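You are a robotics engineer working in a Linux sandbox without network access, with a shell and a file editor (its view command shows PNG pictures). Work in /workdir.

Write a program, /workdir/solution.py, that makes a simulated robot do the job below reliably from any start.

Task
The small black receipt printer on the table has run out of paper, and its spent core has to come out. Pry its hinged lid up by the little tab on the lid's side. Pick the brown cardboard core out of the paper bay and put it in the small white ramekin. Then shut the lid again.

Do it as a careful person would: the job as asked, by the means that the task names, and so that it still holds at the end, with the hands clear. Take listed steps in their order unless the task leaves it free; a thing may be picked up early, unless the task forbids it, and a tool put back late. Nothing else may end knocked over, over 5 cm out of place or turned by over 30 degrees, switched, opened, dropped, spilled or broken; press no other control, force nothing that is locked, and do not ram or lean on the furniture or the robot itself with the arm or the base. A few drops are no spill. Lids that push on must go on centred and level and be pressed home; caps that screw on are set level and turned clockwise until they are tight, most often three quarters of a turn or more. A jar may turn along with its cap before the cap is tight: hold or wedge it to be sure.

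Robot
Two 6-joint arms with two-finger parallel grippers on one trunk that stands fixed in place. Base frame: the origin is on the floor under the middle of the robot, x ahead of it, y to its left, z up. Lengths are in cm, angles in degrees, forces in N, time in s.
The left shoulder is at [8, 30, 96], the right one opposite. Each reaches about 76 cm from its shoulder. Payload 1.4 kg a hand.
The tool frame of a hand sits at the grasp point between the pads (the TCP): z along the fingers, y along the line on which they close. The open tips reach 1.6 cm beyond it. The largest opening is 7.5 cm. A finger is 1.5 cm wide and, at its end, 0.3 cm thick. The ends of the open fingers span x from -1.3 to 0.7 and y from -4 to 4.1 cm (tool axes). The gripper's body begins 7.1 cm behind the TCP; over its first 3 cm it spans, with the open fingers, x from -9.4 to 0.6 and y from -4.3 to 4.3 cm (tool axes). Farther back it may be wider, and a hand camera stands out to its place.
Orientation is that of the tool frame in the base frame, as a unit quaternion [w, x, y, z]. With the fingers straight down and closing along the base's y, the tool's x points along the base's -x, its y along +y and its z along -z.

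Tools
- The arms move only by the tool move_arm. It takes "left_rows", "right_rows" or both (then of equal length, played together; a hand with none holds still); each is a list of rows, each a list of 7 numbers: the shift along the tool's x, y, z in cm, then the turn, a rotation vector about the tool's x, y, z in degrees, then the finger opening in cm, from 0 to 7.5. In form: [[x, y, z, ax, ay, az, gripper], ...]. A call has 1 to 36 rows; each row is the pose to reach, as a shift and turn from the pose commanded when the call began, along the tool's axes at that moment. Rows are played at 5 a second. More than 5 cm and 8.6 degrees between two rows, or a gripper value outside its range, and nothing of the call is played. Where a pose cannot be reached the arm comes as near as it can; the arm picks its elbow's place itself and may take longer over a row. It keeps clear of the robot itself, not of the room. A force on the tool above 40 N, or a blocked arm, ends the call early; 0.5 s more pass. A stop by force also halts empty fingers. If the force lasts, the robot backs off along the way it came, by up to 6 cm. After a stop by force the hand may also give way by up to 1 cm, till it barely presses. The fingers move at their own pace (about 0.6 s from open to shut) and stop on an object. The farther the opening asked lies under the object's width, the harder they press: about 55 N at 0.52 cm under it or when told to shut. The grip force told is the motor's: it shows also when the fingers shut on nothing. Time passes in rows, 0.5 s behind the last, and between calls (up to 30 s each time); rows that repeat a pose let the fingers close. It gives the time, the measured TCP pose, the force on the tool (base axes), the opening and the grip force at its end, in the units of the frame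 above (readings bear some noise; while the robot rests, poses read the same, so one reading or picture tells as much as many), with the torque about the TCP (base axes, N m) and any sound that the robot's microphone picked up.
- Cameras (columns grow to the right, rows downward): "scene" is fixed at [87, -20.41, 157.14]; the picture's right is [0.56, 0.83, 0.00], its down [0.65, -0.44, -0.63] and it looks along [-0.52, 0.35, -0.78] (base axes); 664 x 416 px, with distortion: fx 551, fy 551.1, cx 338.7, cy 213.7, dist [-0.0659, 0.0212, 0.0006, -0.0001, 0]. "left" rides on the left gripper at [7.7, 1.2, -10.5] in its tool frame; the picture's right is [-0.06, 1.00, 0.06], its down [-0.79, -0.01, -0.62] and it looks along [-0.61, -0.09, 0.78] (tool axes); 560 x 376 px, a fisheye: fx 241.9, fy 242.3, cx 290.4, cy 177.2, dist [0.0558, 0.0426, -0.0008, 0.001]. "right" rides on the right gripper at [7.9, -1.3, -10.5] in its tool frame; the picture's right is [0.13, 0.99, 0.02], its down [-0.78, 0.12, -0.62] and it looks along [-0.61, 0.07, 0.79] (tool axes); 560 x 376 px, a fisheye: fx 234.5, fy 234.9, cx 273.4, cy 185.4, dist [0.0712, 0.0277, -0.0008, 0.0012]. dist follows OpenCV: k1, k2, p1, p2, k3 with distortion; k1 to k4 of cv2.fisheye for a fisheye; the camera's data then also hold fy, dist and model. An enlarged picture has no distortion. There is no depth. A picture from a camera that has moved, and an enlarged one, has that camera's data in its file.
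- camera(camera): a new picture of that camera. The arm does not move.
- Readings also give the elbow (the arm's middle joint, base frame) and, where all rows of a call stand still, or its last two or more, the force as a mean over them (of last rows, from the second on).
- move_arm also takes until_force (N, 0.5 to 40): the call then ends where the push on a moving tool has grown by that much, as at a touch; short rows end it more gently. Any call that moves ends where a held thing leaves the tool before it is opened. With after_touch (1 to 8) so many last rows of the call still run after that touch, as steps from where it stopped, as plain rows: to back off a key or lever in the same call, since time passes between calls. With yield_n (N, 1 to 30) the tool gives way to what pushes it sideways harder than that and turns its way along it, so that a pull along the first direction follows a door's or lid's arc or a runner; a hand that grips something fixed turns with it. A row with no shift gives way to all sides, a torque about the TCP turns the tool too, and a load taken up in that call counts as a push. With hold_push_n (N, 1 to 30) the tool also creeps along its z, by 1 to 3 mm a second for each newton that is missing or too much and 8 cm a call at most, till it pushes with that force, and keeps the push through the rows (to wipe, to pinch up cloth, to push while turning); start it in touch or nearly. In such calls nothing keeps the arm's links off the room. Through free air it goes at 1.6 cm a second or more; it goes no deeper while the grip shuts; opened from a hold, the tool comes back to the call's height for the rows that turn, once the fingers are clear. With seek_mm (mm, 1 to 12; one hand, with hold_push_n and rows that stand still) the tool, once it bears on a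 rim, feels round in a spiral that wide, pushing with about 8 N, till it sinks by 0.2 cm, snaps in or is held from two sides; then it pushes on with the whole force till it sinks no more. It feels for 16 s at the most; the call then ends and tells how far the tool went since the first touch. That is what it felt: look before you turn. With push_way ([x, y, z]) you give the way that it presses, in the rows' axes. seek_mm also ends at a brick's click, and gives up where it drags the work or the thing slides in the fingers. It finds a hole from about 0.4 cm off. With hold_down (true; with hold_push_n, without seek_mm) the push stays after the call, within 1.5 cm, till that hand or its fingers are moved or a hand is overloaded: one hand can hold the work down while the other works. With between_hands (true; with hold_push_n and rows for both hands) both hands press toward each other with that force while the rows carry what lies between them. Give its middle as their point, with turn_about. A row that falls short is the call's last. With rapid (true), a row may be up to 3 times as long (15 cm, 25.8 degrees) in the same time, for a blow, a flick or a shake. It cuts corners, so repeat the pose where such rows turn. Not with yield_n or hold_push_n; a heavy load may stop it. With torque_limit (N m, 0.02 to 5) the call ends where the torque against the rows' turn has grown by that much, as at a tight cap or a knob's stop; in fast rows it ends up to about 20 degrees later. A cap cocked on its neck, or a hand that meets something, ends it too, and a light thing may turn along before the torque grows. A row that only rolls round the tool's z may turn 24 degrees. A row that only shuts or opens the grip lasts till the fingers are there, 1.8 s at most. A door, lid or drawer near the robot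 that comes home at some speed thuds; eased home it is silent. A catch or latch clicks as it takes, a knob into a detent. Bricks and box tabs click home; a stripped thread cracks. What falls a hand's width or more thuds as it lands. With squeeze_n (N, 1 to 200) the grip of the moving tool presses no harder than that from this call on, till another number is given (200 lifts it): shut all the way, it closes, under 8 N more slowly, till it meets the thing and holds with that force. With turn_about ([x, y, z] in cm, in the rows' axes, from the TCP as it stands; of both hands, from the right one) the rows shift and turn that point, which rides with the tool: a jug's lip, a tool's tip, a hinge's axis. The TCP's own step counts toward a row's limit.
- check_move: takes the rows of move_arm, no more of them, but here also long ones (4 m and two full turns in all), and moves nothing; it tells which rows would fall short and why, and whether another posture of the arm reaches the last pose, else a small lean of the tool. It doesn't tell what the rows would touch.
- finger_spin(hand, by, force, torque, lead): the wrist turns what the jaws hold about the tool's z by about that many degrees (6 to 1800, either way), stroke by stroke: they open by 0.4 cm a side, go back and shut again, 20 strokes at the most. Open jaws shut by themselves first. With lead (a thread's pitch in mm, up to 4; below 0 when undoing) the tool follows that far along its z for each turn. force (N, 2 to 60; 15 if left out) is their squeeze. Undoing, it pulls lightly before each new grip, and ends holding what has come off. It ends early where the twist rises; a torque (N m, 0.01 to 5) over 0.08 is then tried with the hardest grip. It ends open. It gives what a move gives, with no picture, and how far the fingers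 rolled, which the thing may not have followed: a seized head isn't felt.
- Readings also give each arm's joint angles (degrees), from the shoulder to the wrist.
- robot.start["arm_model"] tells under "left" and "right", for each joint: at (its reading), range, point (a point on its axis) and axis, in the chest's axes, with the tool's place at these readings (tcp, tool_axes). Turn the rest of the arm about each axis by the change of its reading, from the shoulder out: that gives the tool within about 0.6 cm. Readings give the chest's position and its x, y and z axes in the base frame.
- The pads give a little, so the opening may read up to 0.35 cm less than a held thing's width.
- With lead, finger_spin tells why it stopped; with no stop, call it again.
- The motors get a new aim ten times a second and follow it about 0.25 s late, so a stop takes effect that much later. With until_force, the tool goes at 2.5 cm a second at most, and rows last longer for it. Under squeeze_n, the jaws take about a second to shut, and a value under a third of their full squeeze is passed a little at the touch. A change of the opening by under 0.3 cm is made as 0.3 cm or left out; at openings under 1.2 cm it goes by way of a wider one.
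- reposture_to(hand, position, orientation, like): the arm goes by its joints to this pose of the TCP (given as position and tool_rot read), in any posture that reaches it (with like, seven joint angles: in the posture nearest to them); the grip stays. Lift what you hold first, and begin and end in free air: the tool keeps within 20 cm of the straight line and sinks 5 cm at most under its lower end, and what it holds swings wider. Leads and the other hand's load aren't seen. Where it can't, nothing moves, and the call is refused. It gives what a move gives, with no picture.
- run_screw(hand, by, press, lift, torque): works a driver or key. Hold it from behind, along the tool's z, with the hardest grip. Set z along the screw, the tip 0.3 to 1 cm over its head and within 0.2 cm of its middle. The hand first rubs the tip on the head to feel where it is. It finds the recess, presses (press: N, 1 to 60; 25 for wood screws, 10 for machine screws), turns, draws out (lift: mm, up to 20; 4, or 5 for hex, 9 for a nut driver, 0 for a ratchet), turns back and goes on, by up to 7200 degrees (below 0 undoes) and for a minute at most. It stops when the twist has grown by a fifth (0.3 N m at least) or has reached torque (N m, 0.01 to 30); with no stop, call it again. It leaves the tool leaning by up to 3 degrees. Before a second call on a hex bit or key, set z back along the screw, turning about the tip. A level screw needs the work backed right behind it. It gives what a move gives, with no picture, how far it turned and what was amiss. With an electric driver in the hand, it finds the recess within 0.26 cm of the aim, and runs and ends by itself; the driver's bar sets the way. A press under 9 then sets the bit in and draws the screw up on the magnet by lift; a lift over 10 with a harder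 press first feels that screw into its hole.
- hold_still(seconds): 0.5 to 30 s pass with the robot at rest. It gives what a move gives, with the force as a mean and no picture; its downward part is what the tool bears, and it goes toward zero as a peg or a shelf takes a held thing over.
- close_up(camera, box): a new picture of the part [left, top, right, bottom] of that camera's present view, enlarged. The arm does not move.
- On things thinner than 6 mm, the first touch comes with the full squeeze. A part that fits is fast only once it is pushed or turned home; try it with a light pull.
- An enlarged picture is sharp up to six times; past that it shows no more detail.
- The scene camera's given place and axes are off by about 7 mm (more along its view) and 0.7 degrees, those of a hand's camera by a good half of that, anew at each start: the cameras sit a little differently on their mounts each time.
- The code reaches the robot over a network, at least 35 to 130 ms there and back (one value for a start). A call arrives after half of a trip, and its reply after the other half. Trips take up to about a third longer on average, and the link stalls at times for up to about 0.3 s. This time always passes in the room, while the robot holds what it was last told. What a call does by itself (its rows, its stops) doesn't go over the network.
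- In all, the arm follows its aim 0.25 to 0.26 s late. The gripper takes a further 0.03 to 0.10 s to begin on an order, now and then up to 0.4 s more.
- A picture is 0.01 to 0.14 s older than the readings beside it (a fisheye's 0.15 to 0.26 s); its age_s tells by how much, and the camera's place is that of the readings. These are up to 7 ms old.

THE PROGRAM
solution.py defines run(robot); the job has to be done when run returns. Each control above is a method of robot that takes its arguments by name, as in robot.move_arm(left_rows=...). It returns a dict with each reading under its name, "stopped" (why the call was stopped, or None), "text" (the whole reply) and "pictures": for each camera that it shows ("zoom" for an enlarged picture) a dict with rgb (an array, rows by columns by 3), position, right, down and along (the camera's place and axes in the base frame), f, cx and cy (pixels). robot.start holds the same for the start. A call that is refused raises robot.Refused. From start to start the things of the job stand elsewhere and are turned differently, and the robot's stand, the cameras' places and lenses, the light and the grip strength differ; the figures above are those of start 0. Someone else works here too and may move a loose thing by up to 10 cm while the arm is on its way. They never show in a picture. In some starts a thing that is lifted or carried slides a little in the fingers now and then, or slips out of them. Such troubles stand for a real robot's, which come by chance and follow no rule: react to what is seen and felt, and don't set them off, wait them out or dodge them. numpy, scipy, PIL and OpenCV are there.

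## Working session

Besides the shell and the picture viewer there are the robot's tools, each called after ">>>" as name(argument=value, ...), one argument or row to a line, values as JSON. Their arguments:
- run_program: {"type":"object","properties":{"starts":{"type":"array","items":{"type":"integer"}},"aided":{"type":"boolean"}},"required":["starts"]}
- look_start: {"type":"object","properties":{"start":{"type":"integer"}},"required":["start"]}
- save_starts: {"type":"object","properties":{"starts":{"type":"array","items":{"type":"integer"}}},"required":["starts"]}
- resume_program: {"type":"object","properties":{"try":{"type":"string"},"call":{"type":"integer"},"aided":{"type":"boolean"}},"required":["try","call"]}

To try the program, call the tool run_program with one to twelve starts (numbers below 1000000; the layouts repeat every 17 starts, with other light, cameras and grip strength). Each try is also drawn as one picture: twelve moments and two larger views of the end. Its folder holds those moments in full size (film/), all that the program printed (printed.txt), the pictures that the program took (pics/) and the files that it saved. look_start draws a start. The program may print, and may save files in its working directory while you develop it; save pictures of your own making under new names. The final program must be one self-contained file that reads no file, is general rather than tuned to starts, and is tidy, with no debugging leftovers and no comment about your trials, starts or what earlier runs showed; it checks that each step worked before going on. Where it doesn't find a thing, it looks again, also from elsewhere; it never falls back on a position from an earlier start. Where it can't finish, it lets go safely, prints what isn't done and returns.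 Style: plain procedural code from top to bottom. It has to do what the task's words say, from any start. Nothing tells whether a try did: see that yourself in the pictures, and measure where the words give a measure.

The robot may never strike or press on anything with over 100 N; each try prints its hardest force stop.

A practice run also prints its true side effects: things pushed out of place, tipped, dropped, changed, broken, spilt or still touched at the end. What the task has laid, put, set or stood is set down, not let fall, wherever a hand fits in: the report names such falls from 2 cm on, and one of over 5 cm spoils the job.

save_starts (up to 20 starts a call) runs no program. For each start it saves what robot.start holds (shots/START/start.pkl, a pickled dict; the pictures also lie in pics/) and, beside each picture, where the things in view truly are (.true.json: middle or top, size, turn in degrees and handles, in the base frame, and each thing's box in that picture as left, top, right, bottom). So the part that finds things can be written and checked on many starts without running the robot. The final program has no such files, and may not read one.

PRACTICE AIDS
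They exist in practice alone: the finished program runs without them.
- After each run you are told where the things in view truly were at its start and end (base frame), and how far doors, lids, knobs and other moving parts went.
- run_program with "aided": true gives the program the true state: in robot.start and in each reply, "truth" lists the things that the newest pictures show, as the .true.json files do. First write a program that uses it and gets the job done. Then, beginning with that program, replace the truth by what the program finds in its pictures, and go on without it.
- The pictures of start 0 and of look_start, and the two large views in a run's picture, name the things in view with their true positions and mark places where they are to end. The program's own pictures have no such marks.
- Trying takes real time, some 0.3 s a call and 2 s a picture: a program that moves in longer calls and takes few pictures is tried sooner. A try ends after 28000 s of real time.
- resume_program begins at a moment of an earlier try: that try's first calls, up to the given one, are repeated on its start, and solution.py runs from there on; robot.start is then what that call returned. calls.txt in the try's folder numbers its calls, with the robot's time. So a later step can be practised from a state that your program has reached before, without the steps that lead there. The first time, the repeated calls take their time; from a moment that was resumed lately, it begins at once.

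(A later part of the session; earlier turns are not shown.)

```bash
cd /workdir; cat src/d_things.py src/f_find.py
```

```text
# ---------------------------------------------------------------- the things
# The printer's state is x, y, z of its foot, its yaw and the lid's angle. Its own axes point right, back and up.
# The ramekin and the core are round; their state is x, y, z of the foot, the vector to the top, and the radius.

HINGE = np.array([0.0, 9.2, 10.25])
BLOCKS = np.array([[[-6.22, -9.0, 0.0], [6.22, -3.42, 11.68]],       # front block
                   [[-6.2, -3.07, 0.0], [6.2, 8.95, 10.15]],         # paper bay
                   [[-6.25, -2.73, 10.2], [6.25, 8.95, 11.8]],       # lid
                   [[-7.2, -2.0, 11.05], [-6.2, 1.0, 11.55]]])       # tab
ROUNDING = np.array([0.7, 0.1, 0.75, 0.2])
BAY = np.array([[-5.8, -2.7, 1.0], [5.8, 8.55, 30.0]])               # the hollow in the paper bay
LID_STOP = 95                                                        # the lid's widest angle
FLOOR = 0.5                                                          # of the ramekin, above its foot


def printer_frame(state, on_lid=False):
    """The pose of the printer's axes, or of the copy of them that swings with the lid."""
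    rotation = turn([0, 0, state[3]])
    swung = rotation @ turn([-state[4] * on_lid, 0, 0])
    return state[:3] + (rotation - swung) @ HINGE, swung


def on_printer(world, point, lid=0):
    """A point given in the printer's axes, swung about the hinge by the angle `lid`."""
    origin, axes = printer_frame(np.append(world["printer"]["state"][:4], lid), True)
    return origin + axes @ point


def block_edges():
    """Points along the edges of a cube from -1 to 1: place, direction and the two faces that meet there."""
    e = np.eye(3)
    return np.array([(a * e[k - 1] + b * e[k - 2] + t * e[k], e[k], a * e[k - 1], b * e[k - 2]) for k in range(3)
                     for a in (-1, 1) for b in (-1, 1) for t in np.linspace(-0.85, 0.85, 6)]).swapaxes(0, 1)


EDGES = block_edges()


def printer_outline(state, eye):
    """Points of the outline as seen from an eye, the ways along it and out of it, and which points count."""
    place, along, face_a, face_b = EDGES
    parts = []
    for k, ((low, high), rounding) in enumerate(zip(BLOCKS, ROUNDING)):
        origin, axes = printer_frame(state, k >= 2)
        points = (low + high) / 2 + place * ((high - low) / 2 - rounding)
        to_eye = (eye - origin) @ axes - points
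        normals = unit(face_a * np.abs(dot(to_eye, face_b))[:, None] + face_b * np.abs(dot(to_eye, face_a))[:, None])
        real = (dot(to_eye, face_a) * dot(to_eye, face_b) < 0) & (along @ (high - low) > 1)
        parts.append(((points + rounding * normals) @ axes.T + origin, along @ axes.T, normals @ axes.T, real))
    return [np.concatenate(column) for column in zip(*parts)]


def round_outline(thing, eye):
    """Like printer_outline, for a round, hollow thing: the inner and outer edge of its lip, its foot and its sides."""
    foot, rise, radius, taper = thing["state"][:3], thing["state"][3:6], thing["state"][6], thing["taper"]
    axis = unit(rise)
    height = (eye - foot) @ axis
    toward = eye - foot - height * axis
    limit = np.arccos(np.clip(radius * (taper + (1 - taper) * height / norm(rise)) / norm(toward), -1, 1))
    ring, line = np.linspace(-np.pi, np.pi, 24, endpoint=False), np.linspace(0.1, 0.9, thing["side points"])
    angle = np.concatenate([ring, ring, ring, limit + 0 * line, -limit + 0 * line])[:, None]
    level = np.concatenate([1 + 0 * ring, 1 + 0 * ring, 0 * ring, line, line])[:, None]
    inner = np.arange(len(angle))[:, None] < len(ring)
    out = np.cos(angle) * unit(toward) + np.sin(angle) * np.cross(axis, unit(toward))
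    points = foot + level * rise + (radius * (taper + (1 - taper) * level) - thing["lip"] * inner) * out
    facing, mouth = np.abs(ring) < limit, np.full(len(ring), height > norm(rise) + 0.15 * norm(toward))
    real = [mouth, mouth | (facing != (height > norm(rise))), facing != (height < 0), [limit > 0.3] * 2 * len(line)]
    return points, np.where(level % 1 > 0, axis, np.cross(axis, out)), np.where(inner, -out, out), np.concatenate(real)


def box_distance(points, low, high):
    beyond = np.maximum(low - points, points - high)
    return norm(np.maximum(beyond, 0)) + np.minimum(beyond.max(-1), 0)


def behind_printer(state, eye, points):
    """Which points the printer hides from an eye."""
    hidden = False
    for k, ((low, high), rounding) in enumerate(zip(BLOCKS, ROUNDING)):
        origin, axes = printer_frame(state, k >= 2)
        start, way = (eye - origin) @ axes, axes.T @ (points - eye).reshape(-1, 3).T + 1e-9
        a, b = (low + 0.4 * rounding - start)[:, None] / way, (high - 0.4 * rounding - start)[:, None] / way
        entry = np.minimum(a, b).max(0)
        hit = (entry > 0) & (entry < np.minimum(np.maximum(a, b).min(0), 1))
        if k == 1:
            hit[hit] = box_distance(start + (entry[hit] * way[:, hit]).T, *BAY) > 0
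        hidden |= hit
    return hidden.reshape(points.shape[:-1])


def outline(thing, eye):
    return round_outline(thing, eye) if "taper" in thing else printer_outline(thing["state"], eye)


def trace(world, view, thing, hidden_too=False):
    """The part of a thing's outline that a view can show: which points, where, and their normals in the picture."""
    eye = view["pose"][0]
    points, along, out, real = outline(thing, eye)
    chosen = np.flatnonzero(real)
    chosen = chosen[hidden_too | ~behind_printer(world["printer"]["state"], eye, points[chosen])]
    points = points[chosen]
    along, out = project(view, points + 0.01 * np.array([along[chosen], out[chosen]])) - project(view, points)
    return chosen, points, unit(out - unit(along) * dot(unit(along), out)[:, None])


def contrast(world, views, thing, blur, shifts=np.zeros((1, 3))):
    """How well the pictures' edges follow a thing's outline, from about 0 to 1, for each shift of the thing."""
    total, count = 0.0, 15.0 + 2 * len(views)
    for view in views:
        key = (blur, thing["tint"])
        if key not in view:
            soft = cv2.GaussianBlur(np.log(view["tone"]) @ np.float32(thing["tint"]), (0, 0), blur)
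            slope = np.dstack(np.gradient(soft)[::-1]) * blur
            view[key] = np.dstack([slope / (norm(slope)[..., None] + 0.03), 1 + 0 * soft]) * view["clear"][..., None]
        _, points, normals = trace(world, view, thing, thing is not world["printer"])
        if len(points):
            points = points + shifts[:, None]
            values = sample(view[key], project(view, points))
            if thing is not world["printer"]:
                values[behind_printer(world["printer"]["state"], view["pose"][0], points)] = 0
            x, y, clear = np.moveaxis(values, -1, 0)
            across, along = x * normals[:, 0] + y * normals[:, 1], x * normals[:, 1] - y * normals[:, 0]
            total += (np.maximum(-across, thing["glare"] * across) - np.abs(along)).sum(1)
            count += (0.5 + clear / 2).sum(1)
    return total / count + np.zeros(len(shifts))


def edge_misses(view, thing, eye, chosen, pixels, normals):
    return dot(project(view, outline(thing, eye)[0][chosen]) - pixels, normals)


def edge_term(world, view, thing, reach):
    """Pair the points of a thing's outline with the edges in a view within `reach` pixels, as a term for adjust."""
    chosen, points, normals = trace(world, view, thing)
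    steps = np.arange(-reach - 2, reach + 2.1, 0.5)
    spots = project(view, points)[:, None] + steps[:, None] * normals[:, None]
    profile = sum(sample(view["tone"], spots + k * normals[:, None, ::-1] * [1, -1]) for k in range(-2, 3)) ** 2
    slope = np.gradient(profile / (profile.mean(1, keepdims=True) + 1) @ thing["tint"], axis=1) / 2
    strength = np.maximum(-slope, thing["glare"] * slope)
    before, here, after = strength[:, :-2], strength[:, 1:-1], strength[:, 2:]
    merit = (here > before) * (here >= after) * np.sqrt(here) * np.exp(-(steps[1:-1] / reach) ** 2)
    best = np.arange(len(chosen)), merit.argmax(1)
    fine = 0.25 * (after - before)[best] / np.maximum((2 * here - before - after)[best], 1e-6)
    good = (merit[best] > 0.07) & (sample(view["clear"], spots).min(1) > 0.9)
    pixels = spots[:, 1:-1][best] + fine[:, None] * normals
    return edge_misses, (view, thing, view["pose"][0], chosen[good], pixels[good], normals[good])


# ---------------------------------------------------------------- finding

SURVEY = [(-45, 36, 0, 38), (-12, 36, 35, 35), (-20, 48, -25, 31), (-30, 58, -85, 31),     # heading, dip, roll and
          (-24, 29, -90, 34), (-55, 37, -75, 32), (-63, 39, -15, 32)]                      # distance, left hand
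FROM_SIDE = [(30, 35, 30), (0, 55, 30), (-20, 45, 40), (15, 70, 36)]      # outward swing, dip and distance
FROM_ABOVE = [(0, 65, 24), (25, 80, 26), (-20, 55, 34), (30, 45, 34)]
SIGHT = turn([0, -17, 0])               # its z is the way, in tool axes, that the fingers leave the camera free
PLAY = [0.12, 0.1, 0.12, 0.12, 0.12, 0.2]


def search(world, views, thing, states, shifts, blur):
    """Give a thing the best of some states, each tried with some shifts. Returns its contrast."""
    best = -np.inf, None
    for state in states:
        thing["state"] = np.array(state, float)
        scores = contrast(world, views, thing, blur, shifts)
        thing["state"][:3] += shifts[scores.argmax()]
        best = max(best, (scores.max(), thing["state"]), key=lambda item: item[0])
    thing["state"] = best[1]
    return best[0]


def fit(world, views, thing, spread, reaches=(8, 5, 3, 2)):
    """Draw a thing's outline onto the nearest edges. Returns its contrast."""
    unknowns = [(thing, "state", thing["state"].copy(), spread)]
    if thing is world["printer"]:
        unknowns += [(view, "play", 0, PLAY) for view in views]
    for reach in reaches:
        adjust(unknowns, [edge_term(world, view, thing, reach) for view in views], 1.5 * reach)
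    return contrast(world, views, thing, 1)[0]


def calibrate(world, views, terms, scale, unknowns=()):
    """One step toward the arms' true offsets. An arm's base is set so that its tool reads right at the start."""
    unknowns = [*unknowns, (world["trunk"], "tilt", 0, [0.6, 1.2, 0.6])] + [(view, "play", 0, PLAY) for view in views]
    for arm in world["arms"]:
        base = arm["base"] + arm["tcp"] - chain(arm, arm["at"] + misreading(arm, arm["at"]))[0]
        unknowns += [(arm, "offset", 0, [0.3, 0.4, 0.3, 3, 3, 3]), (arm, "base", base, [0.15] * 3),
                     (arm, "mount", 0, [0.05, 0.03, 0.07, 0.3, 0.3, 0.3])]
    adjust(unknowns, terms, scale)


def survey(world, target):
    """Pictures of the table around a point, from all sides that the hands reach."""
    views = []
    for arm in world["arms"]:
        side = SIDE[arm["hand"]]
        own = [look(world, arm)]
        for heading, dip, roll, distance in SURVEY:
            sight = aim([side * heading, dip, side * roll])
            rotation = sight @ SIGHT.T
            angles, reached = solve(arm, target - distance * sight[:, 2] - rotation @ arm["eye"], rotation)
            if reached:
                go(world, arm, angles, pace=4, dwell=1)
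                own.append(look(world, arm))
        go(world, arm, PARK, pace=4)
        seat_camera(arm, own)
        views += own[1:]
    return views


def locate_printer(world, views, states, reach):
    """Look for the printer within reach of some states, and measure it and its lid's angle. True if it is seen."""
    printer = world["printer"]
    before = printer["state"]
    spread = [3, 3, 2 if before is None else 0.01, 9, 5]
    search(world, views, printer, states, grid(reach, 1.5), 4)
    fit(world, views, printer, spread, (14, 10, 7, 5))
    lids = np.arange(states[:, 4].min(), states[:, 4].max() + 3, 3)
    search(world, views, printer, [(*printer["state"][:4], lid) for lid in lids], grid(1, 0.5), 2)
    score = fit(world, views, printer, spread)
    note("printer", score, printer["state"])
    if score < 0.22:
        printer["state"] = before
    return printer["state"] is not before


def locate_ramekin(world, views):
    """Look for the ramekin all over the table, but rather trust it to be where it was. True if it is seen."""
    ramekin, table = world["ramekin"], world["printer"]["state"][2]
    before = ramekin["state"]
    shape, spread = ((0, 0, 4.2, 4.05), 0.35) if before is None else (before[3:], 0.03)
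    everywhere = [(x, y, table, *shape) for x, y in combine((30, 45, 60, 75), range(-30, 31, 15))]
    found = [(0.2, before)]
    for states, reach, trust in [(everywhere, 7.5, 0)] + [([before], 1.5, 0.06)] * (before is not None):
        search(world, views, ramekin, states, grid(reach, reach / 10), 2)
        score = fit(world, views, ramekin, [2, 2, 0.01, 0.01, 0.01, spread, spread], (6, 4, 3, 2))
        found.append((score + trust, ramekin["state"]))
    ramekin["state"] = max(found, key=lambda item: item[0])[1]
    note("ramekin", np.array([item[0] for item in found[1:]]), ramekin["state"])
    return ramekin["state"] is not before


def find_things(world):
    """Calibrate the arms and find the printer and the ramekin."""
    printer, views = world["printer"], []
    for arm in world["arms"]:
        reposture(world, arm, PARK)
    for target in ([56, 0, 83], [52, 15, 85], [52, -15, 85]):
        views += survey(world, np.array(target))
        matches = [(match_misses, pair) for pair in match_views(views)]
        for scale in (30, 10, 4, 2) if matches else ():
            calibrate(world, views, matches, scale)
        if locate_printer(world, views, combine((48, 64), (-26, -10, 6, 22), [75], range(-170, 0, 10), [0]), 7.5):
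            for reach in (3, 2):
                edges = [edge_term(world, view, printer, reach) for view in views]
                calibrate(world, views, matches + edges, reach, [(printer, "state", printer["state"], [3] * 5)])
            if not locate_ramekin(world, views):
                inspect(world)
            return
    raise GiveUp("the printer is not to be seen")


def look_at(world, arm, target, swing, dip, distance):
    """A free view of a point, from about that far round toward the arm's own side, that steep and that far."""
    heading = bearing(target - arm["points"][0]) - SIDE[arm["hand"]] * swing
    ways = combine(range(-60, 61, 15), range(25, 86, 10), (-70, -35, 0, 35, 70))
    sights = aim(ways + [heading, 0, 0])
    costs = (((ways - [0, dip, 0]) / [45, 20, 140]) ** 2).sum(1)
    costs += 9 * behind_printer(world["printer"]["state"], target, target - distance * sights[:, :, 2])
    cost, postures = plan(world, arm, sights @ SIGHT.T, costs, [stage(target, arm["eye"] + distance * SIGHT[:, 2], WIDE)])
    if cost < HOPELESS:
        travel(world, arm, postures[0], WIDE)
    view = look(world, arm)
    park(world, arm)
    return view


def relocate(world, views, other_lids=()):
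    """Measure the printer and the ramekin anew, wherever they may have been moved. Tells for each if it is seen."""
    x, y, z, yaw, lid = world["printer"]["state"]
    states = combine([x], [y], [z], yaw + np.arange(-30, 31, 10), [lid, *other_lids])
    return locate_printer(world, views, states, 10.5), locate_ramekin(world, views)


def inspect(world):
    """Look at the printer from both sides, and from elsewhere till it and the ramekin are seen."""
    views = []
    for vantage in FROM_SIDE:
        views += [look_at(world, arm, on_printer(world, [-3, 0, 13]), *vantage) for arm in world["arms"]]
        printer_seen, ramekin_seen = relocate(world, views, np.linspace(0, LID_STOP, 6))
        if printer_seen and ramekin_seen:
            return
    if not printer_seen or world["ramekin"]["state"] is None:
        raise GiveUp("the printer or the ramekin is not to be seen")


def core_states(world, middle, elevations):
    """States of the core in all headings, with its middle over a point of the surface that it rests on."""
    length, radius = world["core"]["size"]
    axes = [UP] + [aim([heading, -elevation, 0])[:, 2] for elevation in elevations
                   for heading in range(0, 360 if elevation else 180, 15)]
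    return [(*middle - length / 2 * axis * [1, 1, 0] + radius * norm(axis[:2]) * UP, *length * axis, radius)
            for axis in axes]


def locate_core(world, views, everywhere):
    """Look for the core standing in the bay or in the ramekin, or else any way up anywhere. True if it is found."""
    core, ramekin = world["core"], world["ramekin"]["state"][:3] + FLOOR * UP
    bay = on_printer(world, [0, 3, BAY[0, 2]])
    places = [(bay, 5, []), (ramekin, 2.5, [])]
    if everywhere:
        places = [(bay, 5, [0, 45]), (ramekin, 2.5, [30, 50]), (on_printer(world, [0, -6, BLOCKS[0, 1, 2]]), 5, [0])]
        places += [(on_printer(world, [x, y, 0]), 12, [0]) for x, y in combine((-32, -8, 16), (-16, 8))]
    found = []
    for middle, reach, elevations in places:
        search(world, views, core, core_states(world, middle, elevations), grid(reach, 0.3 + reach / 30), 2.5)
        lean = 0.1 if core["state"][5] > 0.99 * norm(core["state"][3:6]) else 0.7
        found.append((fit(world, views, core, [1, 1, 0.05, lean, lean, 0.5, 0.1]), core["state"]))
    score, core["state"] = max(found, key=lambda item: item[0])
    note("core", np.array([item[0] for item in found]), core["state"])
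    if score < 0.24:
        core["state"] = None
    return core["state"] is not None


def find_core(world, target):
    """Look down at a point, from more and more places till the core is seen."""
    views = []
    for vantage in FROM_ABOVE:
        views += [look_at(world, arm, target, *vantage) for arm in world["arms"]]
        relocate(world, views)
        if locate_core(world, views, len(views) > 2):
            return
    raise GiveUp("the core is not to be seen")


def newly_doubted(thing):
    """Doubt a thing's place. False if that was doubted before, and a closer look has found it there all the same."""
    doubted, thing["doubted"] = thing.get("doubted", np.inf), thing["state"][:3].copy()
    return norm(doubted - thing["doubted"]) > 0.7


def has_moved(world, arms, thing):
    """A quick look from some hands whether a thing has left its place."""
    shifts = grid(10, 0.5)
    scores = contrast(world, [look(world, arm) for arm in arms], thing, 2, shifts)
    note("moved?", scores[norm(shifts) < 1.2].max(), scores[norm(shifts) > 1.4].max(), shifts[scores.argmax()])
    return scores[norm(shifts) < 1.2].max() < max(0.1, 0.85 * scores.max()) and newly_doubted(thing)


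def core_offset(world, arm):
    """How far off its known place, across the line of sight, a hand now sees the core. None if it seems gone."""
    view, core = look(world, arm), world["core"]
    shifts = grid(2, 0.1) @ aim_along(core["state"][:3] + core["state"][3:6] - view["pose"][0]).T
    scores = contrast(world, [view], core, 1.5, shifts) - 0.02 * norm(shifts)
    note("offset", scores.max(), shifts[scores.argmax()])
    if scores.max() > 0.1:
        return shifts[scores.argmax()]
    return None if newly_doubted(core) else np.zeros(3)
```

```bash
cd /workdir; cat nt.sh; cat ed.py; for s in 103 105 114; do echo == $s; grep -v "^$" runs/016_start$s/notes.txt | sed 's/ | P.*//' | sed "s/'stops so far[^']*'//" | grep -v '!! None \[\]' | cut -c1-260 | head -40; done
```

```text
# sh nt.sh run [pattern] : short notes
for d in runs/$1*; do echo "== $d"; grep -E "${2:-.}" $d/notes.txt | sed -E 's/ +/ /g; s/\[ /[/g; s/, /,/g; s/ cpu ?[0-9]+//' | cut -c1-${3:-210}; cat $d/printed.txt; done
def sub(f,a,b):
    s=open('src/'+f).read();assert s.count(a)==1,(f,a,s.count(a));open('src/'+f,'w').write(s.replace(a,b))
def func(f,name,new):
    "replace a whole top-level function"
    s=open('src/'+f).read();i=s.index('def '+name+'(');j=s.find('\n\n\n',i);j=len(s)-1 if j<0 else j
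    open('src/'+f,'w').write(s[:i]+new.strip('\n')+s[j:] if new else s[:i-3]+s[j:])
== 103
 40.1 c34 v16 cpu 10 printer 0.37 [ 53.97 -11.95  74.18 -93.14   0.07]
 40.1 c34 v16 cpu 14 ramekin [0.34] [63.11  1.86 74.28  0.   -0.    4.3   4.18]
 61.3 c38 v18 cpu 15 moved? 0.24 0.17 [0. 0. 0.]
 73.2 c49 v18 cpu 15 pry 2 [-6.26 -0.3  10.61]
 74.1 c50 v18 cpu 15 pry 4 [-6.19 -0.29 10.76]
 75.1 c51 v18 cpu 15 pry 6 [-6.26 -0.25 10.81]
 76.1 c52 v18 cpu 15 pry 8 [-6.23 -0.17 10.93]
 78.7 c54 v18 cpu 15 pry 10 [-6.2  -0.19 10.98]
 79.7 c55 v18 cpu 15 pry 12 [-6.18 -0.13 11.08]
 80.7 c56 v18 cpu 15 pry 14 [-6.14 -0.11 11.25]
 81.7 c57 v18 cpu 15 pry 16 [-6.12 -0.13 11.22]
 83.8 c58 v18 cpu 15 !! stopped in row 5 (right hand): the arm was blocked (hand on something outside); the commanded pose is now the measured one [, 'stopped in row 5 (right hand): the arm was blocked (hand on something outside); the commanded pose is now the
 84.8 c59 v18 cpu 15 pry 18 [-6.39 -0.13 10.64]
 85.8 c60 v18 cpu 15 pry 20 [-6.24 -0.14 10.7 ]
 86.7 c61 v18 cpu 15 pry 22 [-6.26 -0.05 10.81]
 87.9 c62 v18 cpu 15 pry 24 [-6.16 -0.09 10.87]
 92.6 c63 v18 cpu 15 !! stopped in row 18 (right hand): the arm was blocked (hand on something outside); the commanded pose is now the measured one [, 'stopped in row 18 (right hand): the arm was blocked (hand on something outside); the commanded pose is now t
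 93.6 c64 v18 cpu 15 pry 26 [-6.32 -0.07 10.64]
 94.6 c65 v18 cpu 15 pry 28 [-6.27 -0.04 10.68]
 95.6 c66 v18 cpu 15 pry 30 [-6.12 -0.03 10.81]
 95.6 c66 v18 cpu 15 pried 30 30 0.72 2.26
100.3 c68 v18 cpu 15 !! stopped in row 3 (left hand): the force on the tool passed its limit at 46 N (the readings are from after the stop); the commanded pose is now the measured one [, 'stopped in row 3 (left hand): the force on the tool passed its limit at 
103.3 c71 v18 cpu 16 !! stopped in row 3 (left hand): the force on the tool passed its limit at 50 N (the readings are from after the stop); the commanded pose is now the measured one [, 'stopped in row 3 (left hand): the force on the tool passed its limit at 
104.5 c72 v18 cpu 16 !! stopped in row 3 (left hand): the force on the tool passed its limit at 48 N (the readings are from after the stop); the commanded pose is now the measured one [, 'stopped in row 3 (left hand): the force on the tool passed its limit at 
105.7 c73 v18 cpu 16 !! stopped in row 3 (left hand): the force on the tool passed its limit at 50 N (the readings are from after the stop); the commanded pose is now the measured one [, 'stopped in row 3 (left hand): the force on the tool passed its limit at 
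106.8 c74 v18 cpu 16 !! stopped in row 3 (left hand): the force on the tool passed its limit at 54 N (the readings are from after the stop); the commanded pose is now the measured one [, 'stopped in row 3 (left hand): the force on the tool passed its limit at 
108.0 c75 v18 cpu 16 !! stopped in row 3 (left hand): the force on the tool passed its limit at 54 N (the readings are from after the stop); the commanded pose is now the measured one [, 'stopped in row 3 (left hand): the force on the tool passed its limit at 
109.2 c76 v18 cpu 16 !! stopped in row 3 (left hand): the force on the tool passed its limit at 45 N (the readings are from after the stop); the commanded pose is now the measured one [, 'stopped in row 3 (left hand): the force on the tool passed its limit at 
113.0 c78 v18 cpu 16 end [-0.02 -0.13  0.1  -2.91  0.01 -1.27] [-0.05 -0.02  0.3   0.04 -0.89  0.57]
== 105
 42.0 c34 v16 cpu 11 printer 0.36 [  56.6   -11.93   73.81 -131.69    0.53]
 42.0 c34 v16 cpu 15 ramekin [0.4] [60.33  8.73 74.13 -0.    0.    4.26  4.14]
 65.7 c39 v18 cpu 16 moved? 0.20 0.20 [0. 0. 0.]
 79.7 c52 v18 cpu 16 pry 2 [-6.2  -0.22 10.94]
 80.8 c53 v18 cpu 16 pry 4 [-6.32 -0.22 11.05]
 81.8 c54 v18 cpu 16 pry 6 [-6.32 -0.21 11.11]
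 82.9 c55 v18 cpu 16 pry 8 [-6.32 -0.2  11.22]
 85.5 c57 v18 cpu 16 pry 10 [-6.36 -0.15 11.3 ]
 86.6 c58 v18 cpu 16 pry 12 [-6.36 -0.12 11.39]
 87.6 c59 v18 cpu 16 pry 14 [-6.37 -0.1  11.46]
 88.7 c60 v18 cpu 16 pry 16 [-6.35 -0.1  11.72]
 90.8 c61 v18 cpu 16 !! stopped in row 5 (right hand): the arm was blocked (hand on something outside); the commanded pose is now the measured one [, 'stopped in row 5 (right hand): the arm was blocked (hand on something outside); the commanded pose is now the
 92.0 c62 v18 cpu 16 pry 18 [-6.38 -0.13 11.04]
 93.0 c63 v18 cpu 16 pry 20 [-6.34 -0.07 11.06]
 94.0 c64 v18 cpu 16 pry 22 [-6.42 -0.08 11.1 ]
 95.1 c65 v18 cpu 16 pry 24 [-6.38 -0.03 11.23]
100.0 c66 v18 cpu 16 !! stopped in row 20 (right hand): the arm was blocked (hand on something outside); the commanded pose is now the measured one [, 'stopped in row 20 (right hand): the arm was blocked (hand on something outside); the commanded pose is now t
101.0 c67 v18 cpu 16 pry 26 [-6.43 -0.09 10.92]
102.1 c68 v18 cpu 16 pry 28 [-6.34 -0.01 10.98]
103.1 c69 v18 cpu 16 pry 30 [-6.41  0.11 11.22]
103.1 c69 v18 cpu 16 pried 30 30 0.96 2.00
114.6 c74 v18 cpu 16 !! None ['left hand out of reach, approached as far as the arm can: row 19 (row 19: joint 4 at its end (1 is at the shoulder); short by 2.9 cm and 4.0 degrees)', ]
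115.5 c75 v18 cpu 16 !! None ['left hand out of reach, approached as far as the arm can: row 1 (row 1: joint 4 at its end (1 is at the shoulder); short by 1.9 cm and 6.0 degrees)', ]
116.3 c76 v18 cpu 16 !! None ['left hand out of reach, approached as far as the arm can: row 1 (row 1: joint 4 at its end (1 is at the shoulder); short by 2.0 cm and 6.0 degrees)', ]
117.3 c77 v18 cpu 16 !! None ['left hand out of reach, approached as far as the arm can: row 1 (row 1: joint 4 at its end (1 is at the shoulder); short by 1.8 cm and 6.0 degrees)', ]
118.2 c78 v18 cpu 16 !! None ['left hand out of reach, approached as far as the arm can: row 1 (row 1: joint 4 at its end (1 is at the shoulder); short by 1.8 cm and 6.0 degrees)', ]
119.0 c79 v18 cpu 16 !! None ['left hand out of reach, approached as far as the arm can: row 1 (row 1: joint 4 at its end (1 is at the shoulder); short by 1.9 cm and 6.0 degrees)', ]
123.2 c81 v18 cpu 16 end [ 0.09 -0.07 -0.01 -0.37  2.28 -1.16] [-0.03  0.23  0.03  3.13 -2.01  0.45]
== 114
 39.4 c34 v16 cpu 11 printer 0.16 [ 52.13 -11.35  75.76 -92.09  -1.5 ]
 84.8 c60 v29 cpu 24 printer 0.32 [ 56.86 -11.64  75.75 -94.24   0.9 ]
 84.8 c60 v29 cpu 29 ramekin [0.41] [56.68  4.94 75.97 -0.    0.    4.07  3.72]
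109.3 c64 v31 cpu 29 moved? 0.22 0.15 [0. 0. 0.]
120.9 c75 v31 cpu 30 pry 2 [-6.25 -0.46 10.63]
121.9 c76 v31 cpu 30 pry 4 [-6.24 -0.45 10.67]
122.8 c77 v31 cpu 30 pry 6 [-6.3  -0.43 10.75]
123.8 c78 v31 cpu 30 pry 8 [-6.27 -0.37 10.89]
126.3 c80 v31 cpu 30 pry 10 [-6.27 -0.37 10.82]
127.2 c81 v31 cpu 30 pry 12 [-6.25 -0.31 11.03]
128.7 c82 v31 cpu 30 !! stopped in row 2 (left hand): the arm was blocked; the commanded pose is now the measured one [, 'stopped in row 2 (left hand): the arm was blocked; the commanded pose is now the measured one']
128.7 c82 v31 cpu 30 pry 14 [-6.08  1.45 19.33]
128.7 c82 v31 cpu 30 pried 14 20 9.12 2.18
158.3 c94 v33 cpu 30 printer 0.32 [ 57.15 -11.68  75.98 -95.42  47.81]
158.3 c94 v33 cpu 31 ramekin [0.05 0.1 ] [56.68  4.94 75.97 -0.    0.    4.07  3.72]
178.6 c101 v35 cpu 33 printer 0.39 [ 56.98 -11.8   75.98 -94.7   49.18]
178.6 c101 v35 cpu 33 ramekin [0.26 0.32] [56.9   4.85 75.97 -0.    0.    4.07  3.72]
185.6 c103 v36 cpu 34 moved? 0.36 0.32 [-1.  0.  0.]
215.3 c114 v38 cpu 35 printer 0.40 [ 57.17 -11.88  75.98 -94.95  93.98]
215.3 c114 v38 cpu 35 ramekin [0.05 0.09] [56.9   4.85 75.97 -0.    0.    4.07  3.72]
235.6 c121 v40 cpu 37 printer 0.43 [ 57.13 -11.74  75.97 -94.57  93.11]
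235.6 c121 v40 cpu 38 ramekin [0.25 0.31] [57.1   4.94 75.98 -0.    0.    4.08  3.73]
259.1 c129 v42 cpu 39 printer 0.43 [ 56.95 -11.8   75.97 -94.57  93.68]
259.1 c129 v42 cpu 40 ramekin [0.36 0.42] [56.92  4.85 75.98 -0.   -0.    4.08  3.73]
259.1 c129 v42 cpu 40 core [0.52 0.03] [ 60.12 -12.02  76.97  -0.1   -0.04   7.67   1.08]
259.1 c129 v42 cpu 42 take right 40 1.80 [ 12.21  54.2   65.05  30.92  61.75 -39.21] [2.33 2.46 2.34]
295.4 c142 v44 cpu 42 printer 0.44 [ 56.98 -11.84  75.97 -94.53  93.41]
295.4 c142 v44 cpu 43 ramekin [0.34 0.4 ] [56.93  4.82 75.98 -0.   -0.    4.08  3.73]
295.4 c142 v44 cpu 43 core [0.52 0.03] [ 60.12 -12.03  76.97  -0.09  -0.05   7.69   1.08]
295.4 c142 v44 cpu 44 take right 40 1.80 [ 11.77  55.96  61.38  35.    59.59 -43.6 ] [2.52 2.68 2.5 ]
331.4 c155 v46 cpu 45 printer 0.46 [ 56.96 -11.8   75.97 -94.46  93.34]
331.4 c155 v46 cpu 45 ramekin [0.35 0.41] [56.91  4.86 75.98 -0.   -0.01  4.08  3.72]
331.4 c155 v46 cpu 45 core [0.55 0.03] [ 60.1  -12.03  76.97  -0.08  -0.02   7.65   1.08]
331.4 c155 v46 cpu 46 take right 40 1.80 [ 11.92  55.89  61.53  34.78  60.06 -43.09] [2.51 2.67 2.49]
366.4 c168 v48 cpu 47 printer 0.45 [ 56.9  -11.78  75.96 -94.38  93.6 ]
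366.4 c168 v48 cpu 47 ramekin [0.33 0.39] [56.87  4.88 75.98 -0.   -0.01  4.07  3.71]
366.4 c168 v48 cpu 47 core [0.54 0.04] [ 60.08 -11.96  76.96  -0.09  -0.05   7.67   1.08]
366.4 c168 v48 cpu 48 take right 40 1.80 [ 12.42  53.6   66.29  29.52  62.56 -37.46] [2.27 2.4  2.28]
401.6 c181 v50 cpu 48 printer 0.43 [ 57.   -11.89  75.96 -94.59  92.98]
401.6 c181 v50 cpu 49 ramekin [0.33 0.39] [56.98  4.76 75.98 -0.   -0.01  4.08  3.72]
```

```bash
cd /workdir; ls runs | tr '\n' ' '; ls runs/016_start103; sed -n 40,72p runs/016_start103/calls.txt | cut -c1-420; cat dev.py; cat src/x7.py; cat src/xlib.py
```

```text
002_start11 002_start14 002_start7 004_start31 005_start28 005_start31 006_start28 006_start3 006_start31 007_start14 008_start0 008_start1 008_start19 008_start21 008_start22 008_start23 008_start27 008_start28 008_start3 008_start41 008_start8 008_start9 009_start11 009_start2 009_start31 009_start7 010_start11 011_start11 012_start11 013_start11 013_start2 014_start11 014_start2 014_start9 015_start0 015_start11 015_start5 015_start9 016_start103 016_start105 016_start106 016_start108 016_start109 016_start110 016_start112 016_start114 calls.txt
film
film.png
log.pkl
notes.txt
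pics
printed.txt
solution.py
40 64.0 s move_arm
41 65.6 s move_arm
42 66.3 s move_arm
43 67.1 s move_arm
44 67.9 s move_arm
45 68.7 s move_arm
46 69.7 s move_arm
47 70.5 s move_arm
48 72.2 s move_arm
49 73.2 s move_arm
50 74.1 s move_arm
51 75.1 s move_arm
52 76.1 s move_arm
53 77.7 s move_arm
54 78.7 s move_arm
55 79.7 s move_arm
56 80.7 s move_arm
57 81.7 s move_arm
58 83.8 s move_arm
59 84.8 s move_arm
60 85.8 s move_arm
61 86.7 s move_arm
62 87.9 s move_arm
63 92.6 s move_arm
64 93.6 s move_arm
65 94.6 s move_arm
66 95.6 s move_arm
67 99.2 s move_arm
68 100.3 s move_arm
69 101.1 s move_arm
70 102.1 s move_arm
71 103.3 s move_arm
72 104.5 s move_arm
import pickle,sys,time,glob,os
from tr import *
from mont import mont
for f in sorted(glob.glob('/workdir/src/[a-w]_*.py')): exec(compile(open(f).read(),f,'exec'))
np.set_printoptions(precision=2,suppress=True,linewidth=220)
def note(*a):
    if os.environ.get('NOTE'): print('   ',' '.join('%.2f'%x if isinstance(x,float) else str(x) for x in a))
class Rob: pass
def tstate(i):
    t=truth(i if i<35 or i in(37,41) else i%17);p=t['receipt printer'];r=t['ramekin']
    return np.array(p['centre'][:2]+[p['foot_top_z'][0],p['yaw'],0.]),np.array(r['centre'][:2]+[r['foot_top_z'][0],0,0,r['size'][2],r['size'][0]/2])
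def fakeworld(i):
    r=Rob();r.start=start(i);w=make_world(r);w['printer']['state'],w['ramekin']['state']=tstate(i)
    for h in HANDS: w[h]['read']=PARK.copy()
    return w
def hd(arm,q,yaw=0):
    r=chain(arm,q)[1];return (round(bearing(r[:,2])-yaw),round(np.degrees(np.arcsin(-r[2,2]))),round(np.degrees(np.arctan2(r[2,1],-r[2,0]))))
def draw(w,v,things,z=2,reach=None,gamma=.7,crop=None):
    im=(255*(v['picture']['rgb']/255.)**gamma*(.6+.4*v['clear'][...,None])).astype(np.uint8)
    im=cv2.resize(im,None,fx=z,fy=z,interpolation=cv2.INTER_CUBIC);A=[]
    for t in things:
        if t['state'] is None: continue
        _,P,N=trace(w,v,t)
        for p in project(v,P): cv2.circle(im,tuple(np.round((p+.5)*z-.5).astype(int).tolist()),1,(0,255,0),-1);A.append(p)
        if reach:
            for p in edge_term(w,v,t,reach)[1][4]: cv2.circle(im,tuple(np.round((p+.5)*z-.5).astype(int).tolist()),1,(255,0,0),-1)
    if crop and A:
        c=(np.min(A,0)+np.max(A,0))/2*z
        im=cv2.getRectSubPix(im,crop,tuple(np.round(c)+.5))
    return im
def loadlog(d):
    w,L=pickle.load(open(f'runs/{d}/log.pkl','rb'));V=[]
    r=Rob();r.start=start(0);w0=make_world(r)
    for k in ('ramekin','core'): w[k].update({a:b for a,b in w0[k].items() if a!='state'})
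    if 'trunk' not in w:
        w['trunk']=w['left']['trunk']=w['right']['trunk']={'tilt':np.zeros(3)}
        for v,_,_ in L: a=w[v['hand']];v['read']=v['read']+(misreading(a,v['read'])-a['offset'])*[0,8/14,0,0,.5,0]
    for v,tru,st in L:
        v.update(arm=w[v['hand']],play=np.zeros(6),clear=v['clear'].astype(np.float32),tone=cv2.GaussianBlur(v['picture']['rgb']+np.float32(25),(0,0),.7),true=tru,states=st)
        v['pose']=camera_pose(v);V.append(v)
    return w,V
def setstate(w,v):
    for k,s in v['states'].items(): w[k]['state']=None if s is None else s.copy()
def truestates(w,v):
    t=v['true'];p=t['receipt printer'];r=t['ramekin']
    w['printer']['state']=np.array(p['centre'][:2]+[p['centre'][2]-5.92,p['yaw'],t['receipt printer lid']['now']])
    w['ramekin']['state']=np.array(r['centre'][:2]+[r['foot_top_z'][0],0,0,r['size'][2],r['size'][0]/2])
    c=t.get('spent roll core')
    if c: w['core']['state']=np.array(c['centre'][:2]+[c['foot_top_z'][0],0,0,c['size'][2],c['size'][0]/2])
def recal(w,V):
    "repeat find_things on the logged survey"
    g=globals();w['trunk']['tilt']=np.zeros(3);w['printer'].update({'state':None,'height spread':2})
    for a in w['arms']: a.update(offset=np.zeros(6),base=np.zeros(3),mount=np.zeros(6))
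    for v in V: v['play']=np.zeros(6);v['pose']=camera_pose(v)
    keep=g['survey'],g['reposture'];g['survey']=lambda w,t:V[1:8]+V[9:16];g['reposture']=lambda *a:0
    find_things(w);g['survey'],g['reposture']=keep
    for v in V: v['pose']=camera_pose(v)

def _run(robot):
    world=make_world(robot);find_things(world)
    rng=np.random.default_rng(1)
    for arm in world['arms']:
        lo,hi=limits(arm)
        Q=rng.uniform(np.maximum(lo+5,[-40,-15,0,-40,20,-110]),np.minimum(hi-5,[55,85,130,120,160,110]),(30000,6))
        p,r=chain(arm,Q)[:2];eye=p+r@arm['eye'];to=on_printer(world,[0,0,6])-eye
        ok=(dot(unit(to),r@SIGHT[:,2])>.87)&(norm(to)<55)&(norm(to)>20)&(p[:,0]>25)&(p[:,2]<115)
        Q=Q[ok]
        Q=Q[(room_to_things(world,arm,Q,WIDE)>3.5)&(room_to_other_arm(world,arm,Q,WIDE)>3)]
        S=[Q[(Q[:,1]-Q[:,2]).argmax()]];Wt=np.array([1.5,1.5,1.5,1,.7,.5])
        while len(S)<26: S.append(Q[cdist(Q*Wt,np.array(S)*Wt).min(1).argmax()])
        while S:
            q=S.pop(int(cdist([posture(arm)*Wt],np.array(S)*Wt).argmin()))
            ok=travel(world,arm,q,WIDE);look(world,arm);note(q,ok)
        park(world,arm)
import numpy as np, pickle, time
from scipy.spatial.transform import Rotation as Rot
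np.set_printoptions(precision=2,suppress=True,linewidth=200)
def rv(v): return Rot.from_rotvec(np.radians(v)).as_matrix()
def lg(R): return np.degrees(Rot.from_matrix(R).as_rotvec())
def aim(head,el,roll): return rv([0,0,head])@rv([0,-(90-el),0])@np.diag([-1.,1,-1])@rv([0,0,roll])
S={'log':[],'cmd':{},'gap':{'left':7.5,'right':7.5}}
def pose(h,r=None):
    r=r or S['r']
    return np.array(r[h+'_position']),Rot.from_quat(r[h+'_tool_rot'],scalar_first=True).as_matrix()
def init(robot):
    S['robot']=robot;S['r']=robot.start
    for h in ('left','right'):
        S['cmd'][h]=pose(h)
    S['log'].append(('start',robot.start))
def save(): pickle.dump(S['log'],open('log.pkl','wb'))
def thing(n,r=None):
    for t in (r or S['r']).get('truth',[]):
        if t['name']==n: return t
def note(tag,h,r):
    S['r']=r
    S['log'].append((tag,h,S['cmd'][h],r))
    p,R=pose(h);c,C=S['cmd'][h]
    l=thing('receipt printer lid');pr=thing('receipt printer')
    print(tag,h,r['clock'],'err',p-c,lg(R@C.T),'F',r[h+'_force'],'gap',r[h+'_finger_gap'],r['stopped'],r.get('sound'),l and l['now'],pr and (pr['centre'],pr['yaw'],pr['tilt']))
def repost(h,p,R):
    r=S['robot'].reposture_to(hand=h,position=list(map(float,p)),orientation=Rot.from_matrix(R).as_quat(scalar_first=True).tolist())
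    S['cmd'][h]=(np.array(p,float),R);note('repost',h,r)
def path(h,poses,gap=None,step=3,**kw):
    if gap is not None: S['gap'][h]=gap
    a,A=S['cmd'][h];L=[]
    for p,R in poses:
        p=np.array(p,float);w=lg(A.T@R);n=int(max(1,np.ceil(np.linalg.norm(p-a)/step),np.ceil(np.linalg.norm(w)/7)))
        L+=[(a+(p-a)*k/n,A@rv(w*k/n)) for k in range(1,n+1)];a,A=p,R
    while L:
        c,C=S['cmd'][h];part,L=L[:24],L[24:]
        rows=[[*map(float,C.T@(p-c)),*map(float,lg(C.T@R)),S['gap'][h]] for p,R in part]
        r=S['robot'].move_arm(**{h+'_rows':rows},**kw)
        S['cmd'][h]=part[-1];note('move',h,r)
        if r['stopped']:
            print(r['text']);S['cmd'][h]=pose(h);break
    return r
def go(h,p,R,gap=None,fix=0,**kw):
    r=path(h,[(p,R)],gap,**kw)
    for k in range(fix):
        m,M=pose(h);c,C=S['cmd'][h]
        if np.linalg.norm(m-p)<0.1: break
        r=path(h,[(c+p-m,R@M.T@C)])
    return r
def shot(c,tag=''):
    r=S['robot'].camera(camera=c);S['log'].append(('pic',c,tag,r,S['r']));return r
def zoom(p,half,tag=''):
    pic=S['log'][0][1]['pictures']['scene'] if S['log'][0][1]['pictures'] else S['scene']
    d=np.array(p)-pic['position'];z=d@pic['along']
    u,v=pic['cx']+pic['f']*(d@pic['right'])/z, pic['cy']+pic['f']*(d@pic['down'])/z
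    w=half*pic['f']/z
    u=np.clip(u,w*1.6,664-w*1.6);v=np.clip(v,w,416-w)
    r=S['robot'].close_up(camera='scene',box=[float(x) for x in (u-1.6*w,v-w,u+1.6*w,v+w)]);S['log'].append(('pic','zoom',tag,r,S['r']));return r
def pframe():
    p=thing('receipt printer')
    return np.array(p['centre'][:2]+[p['foot_top_z'][0]]),rv([0,0,p['yaw']])
```

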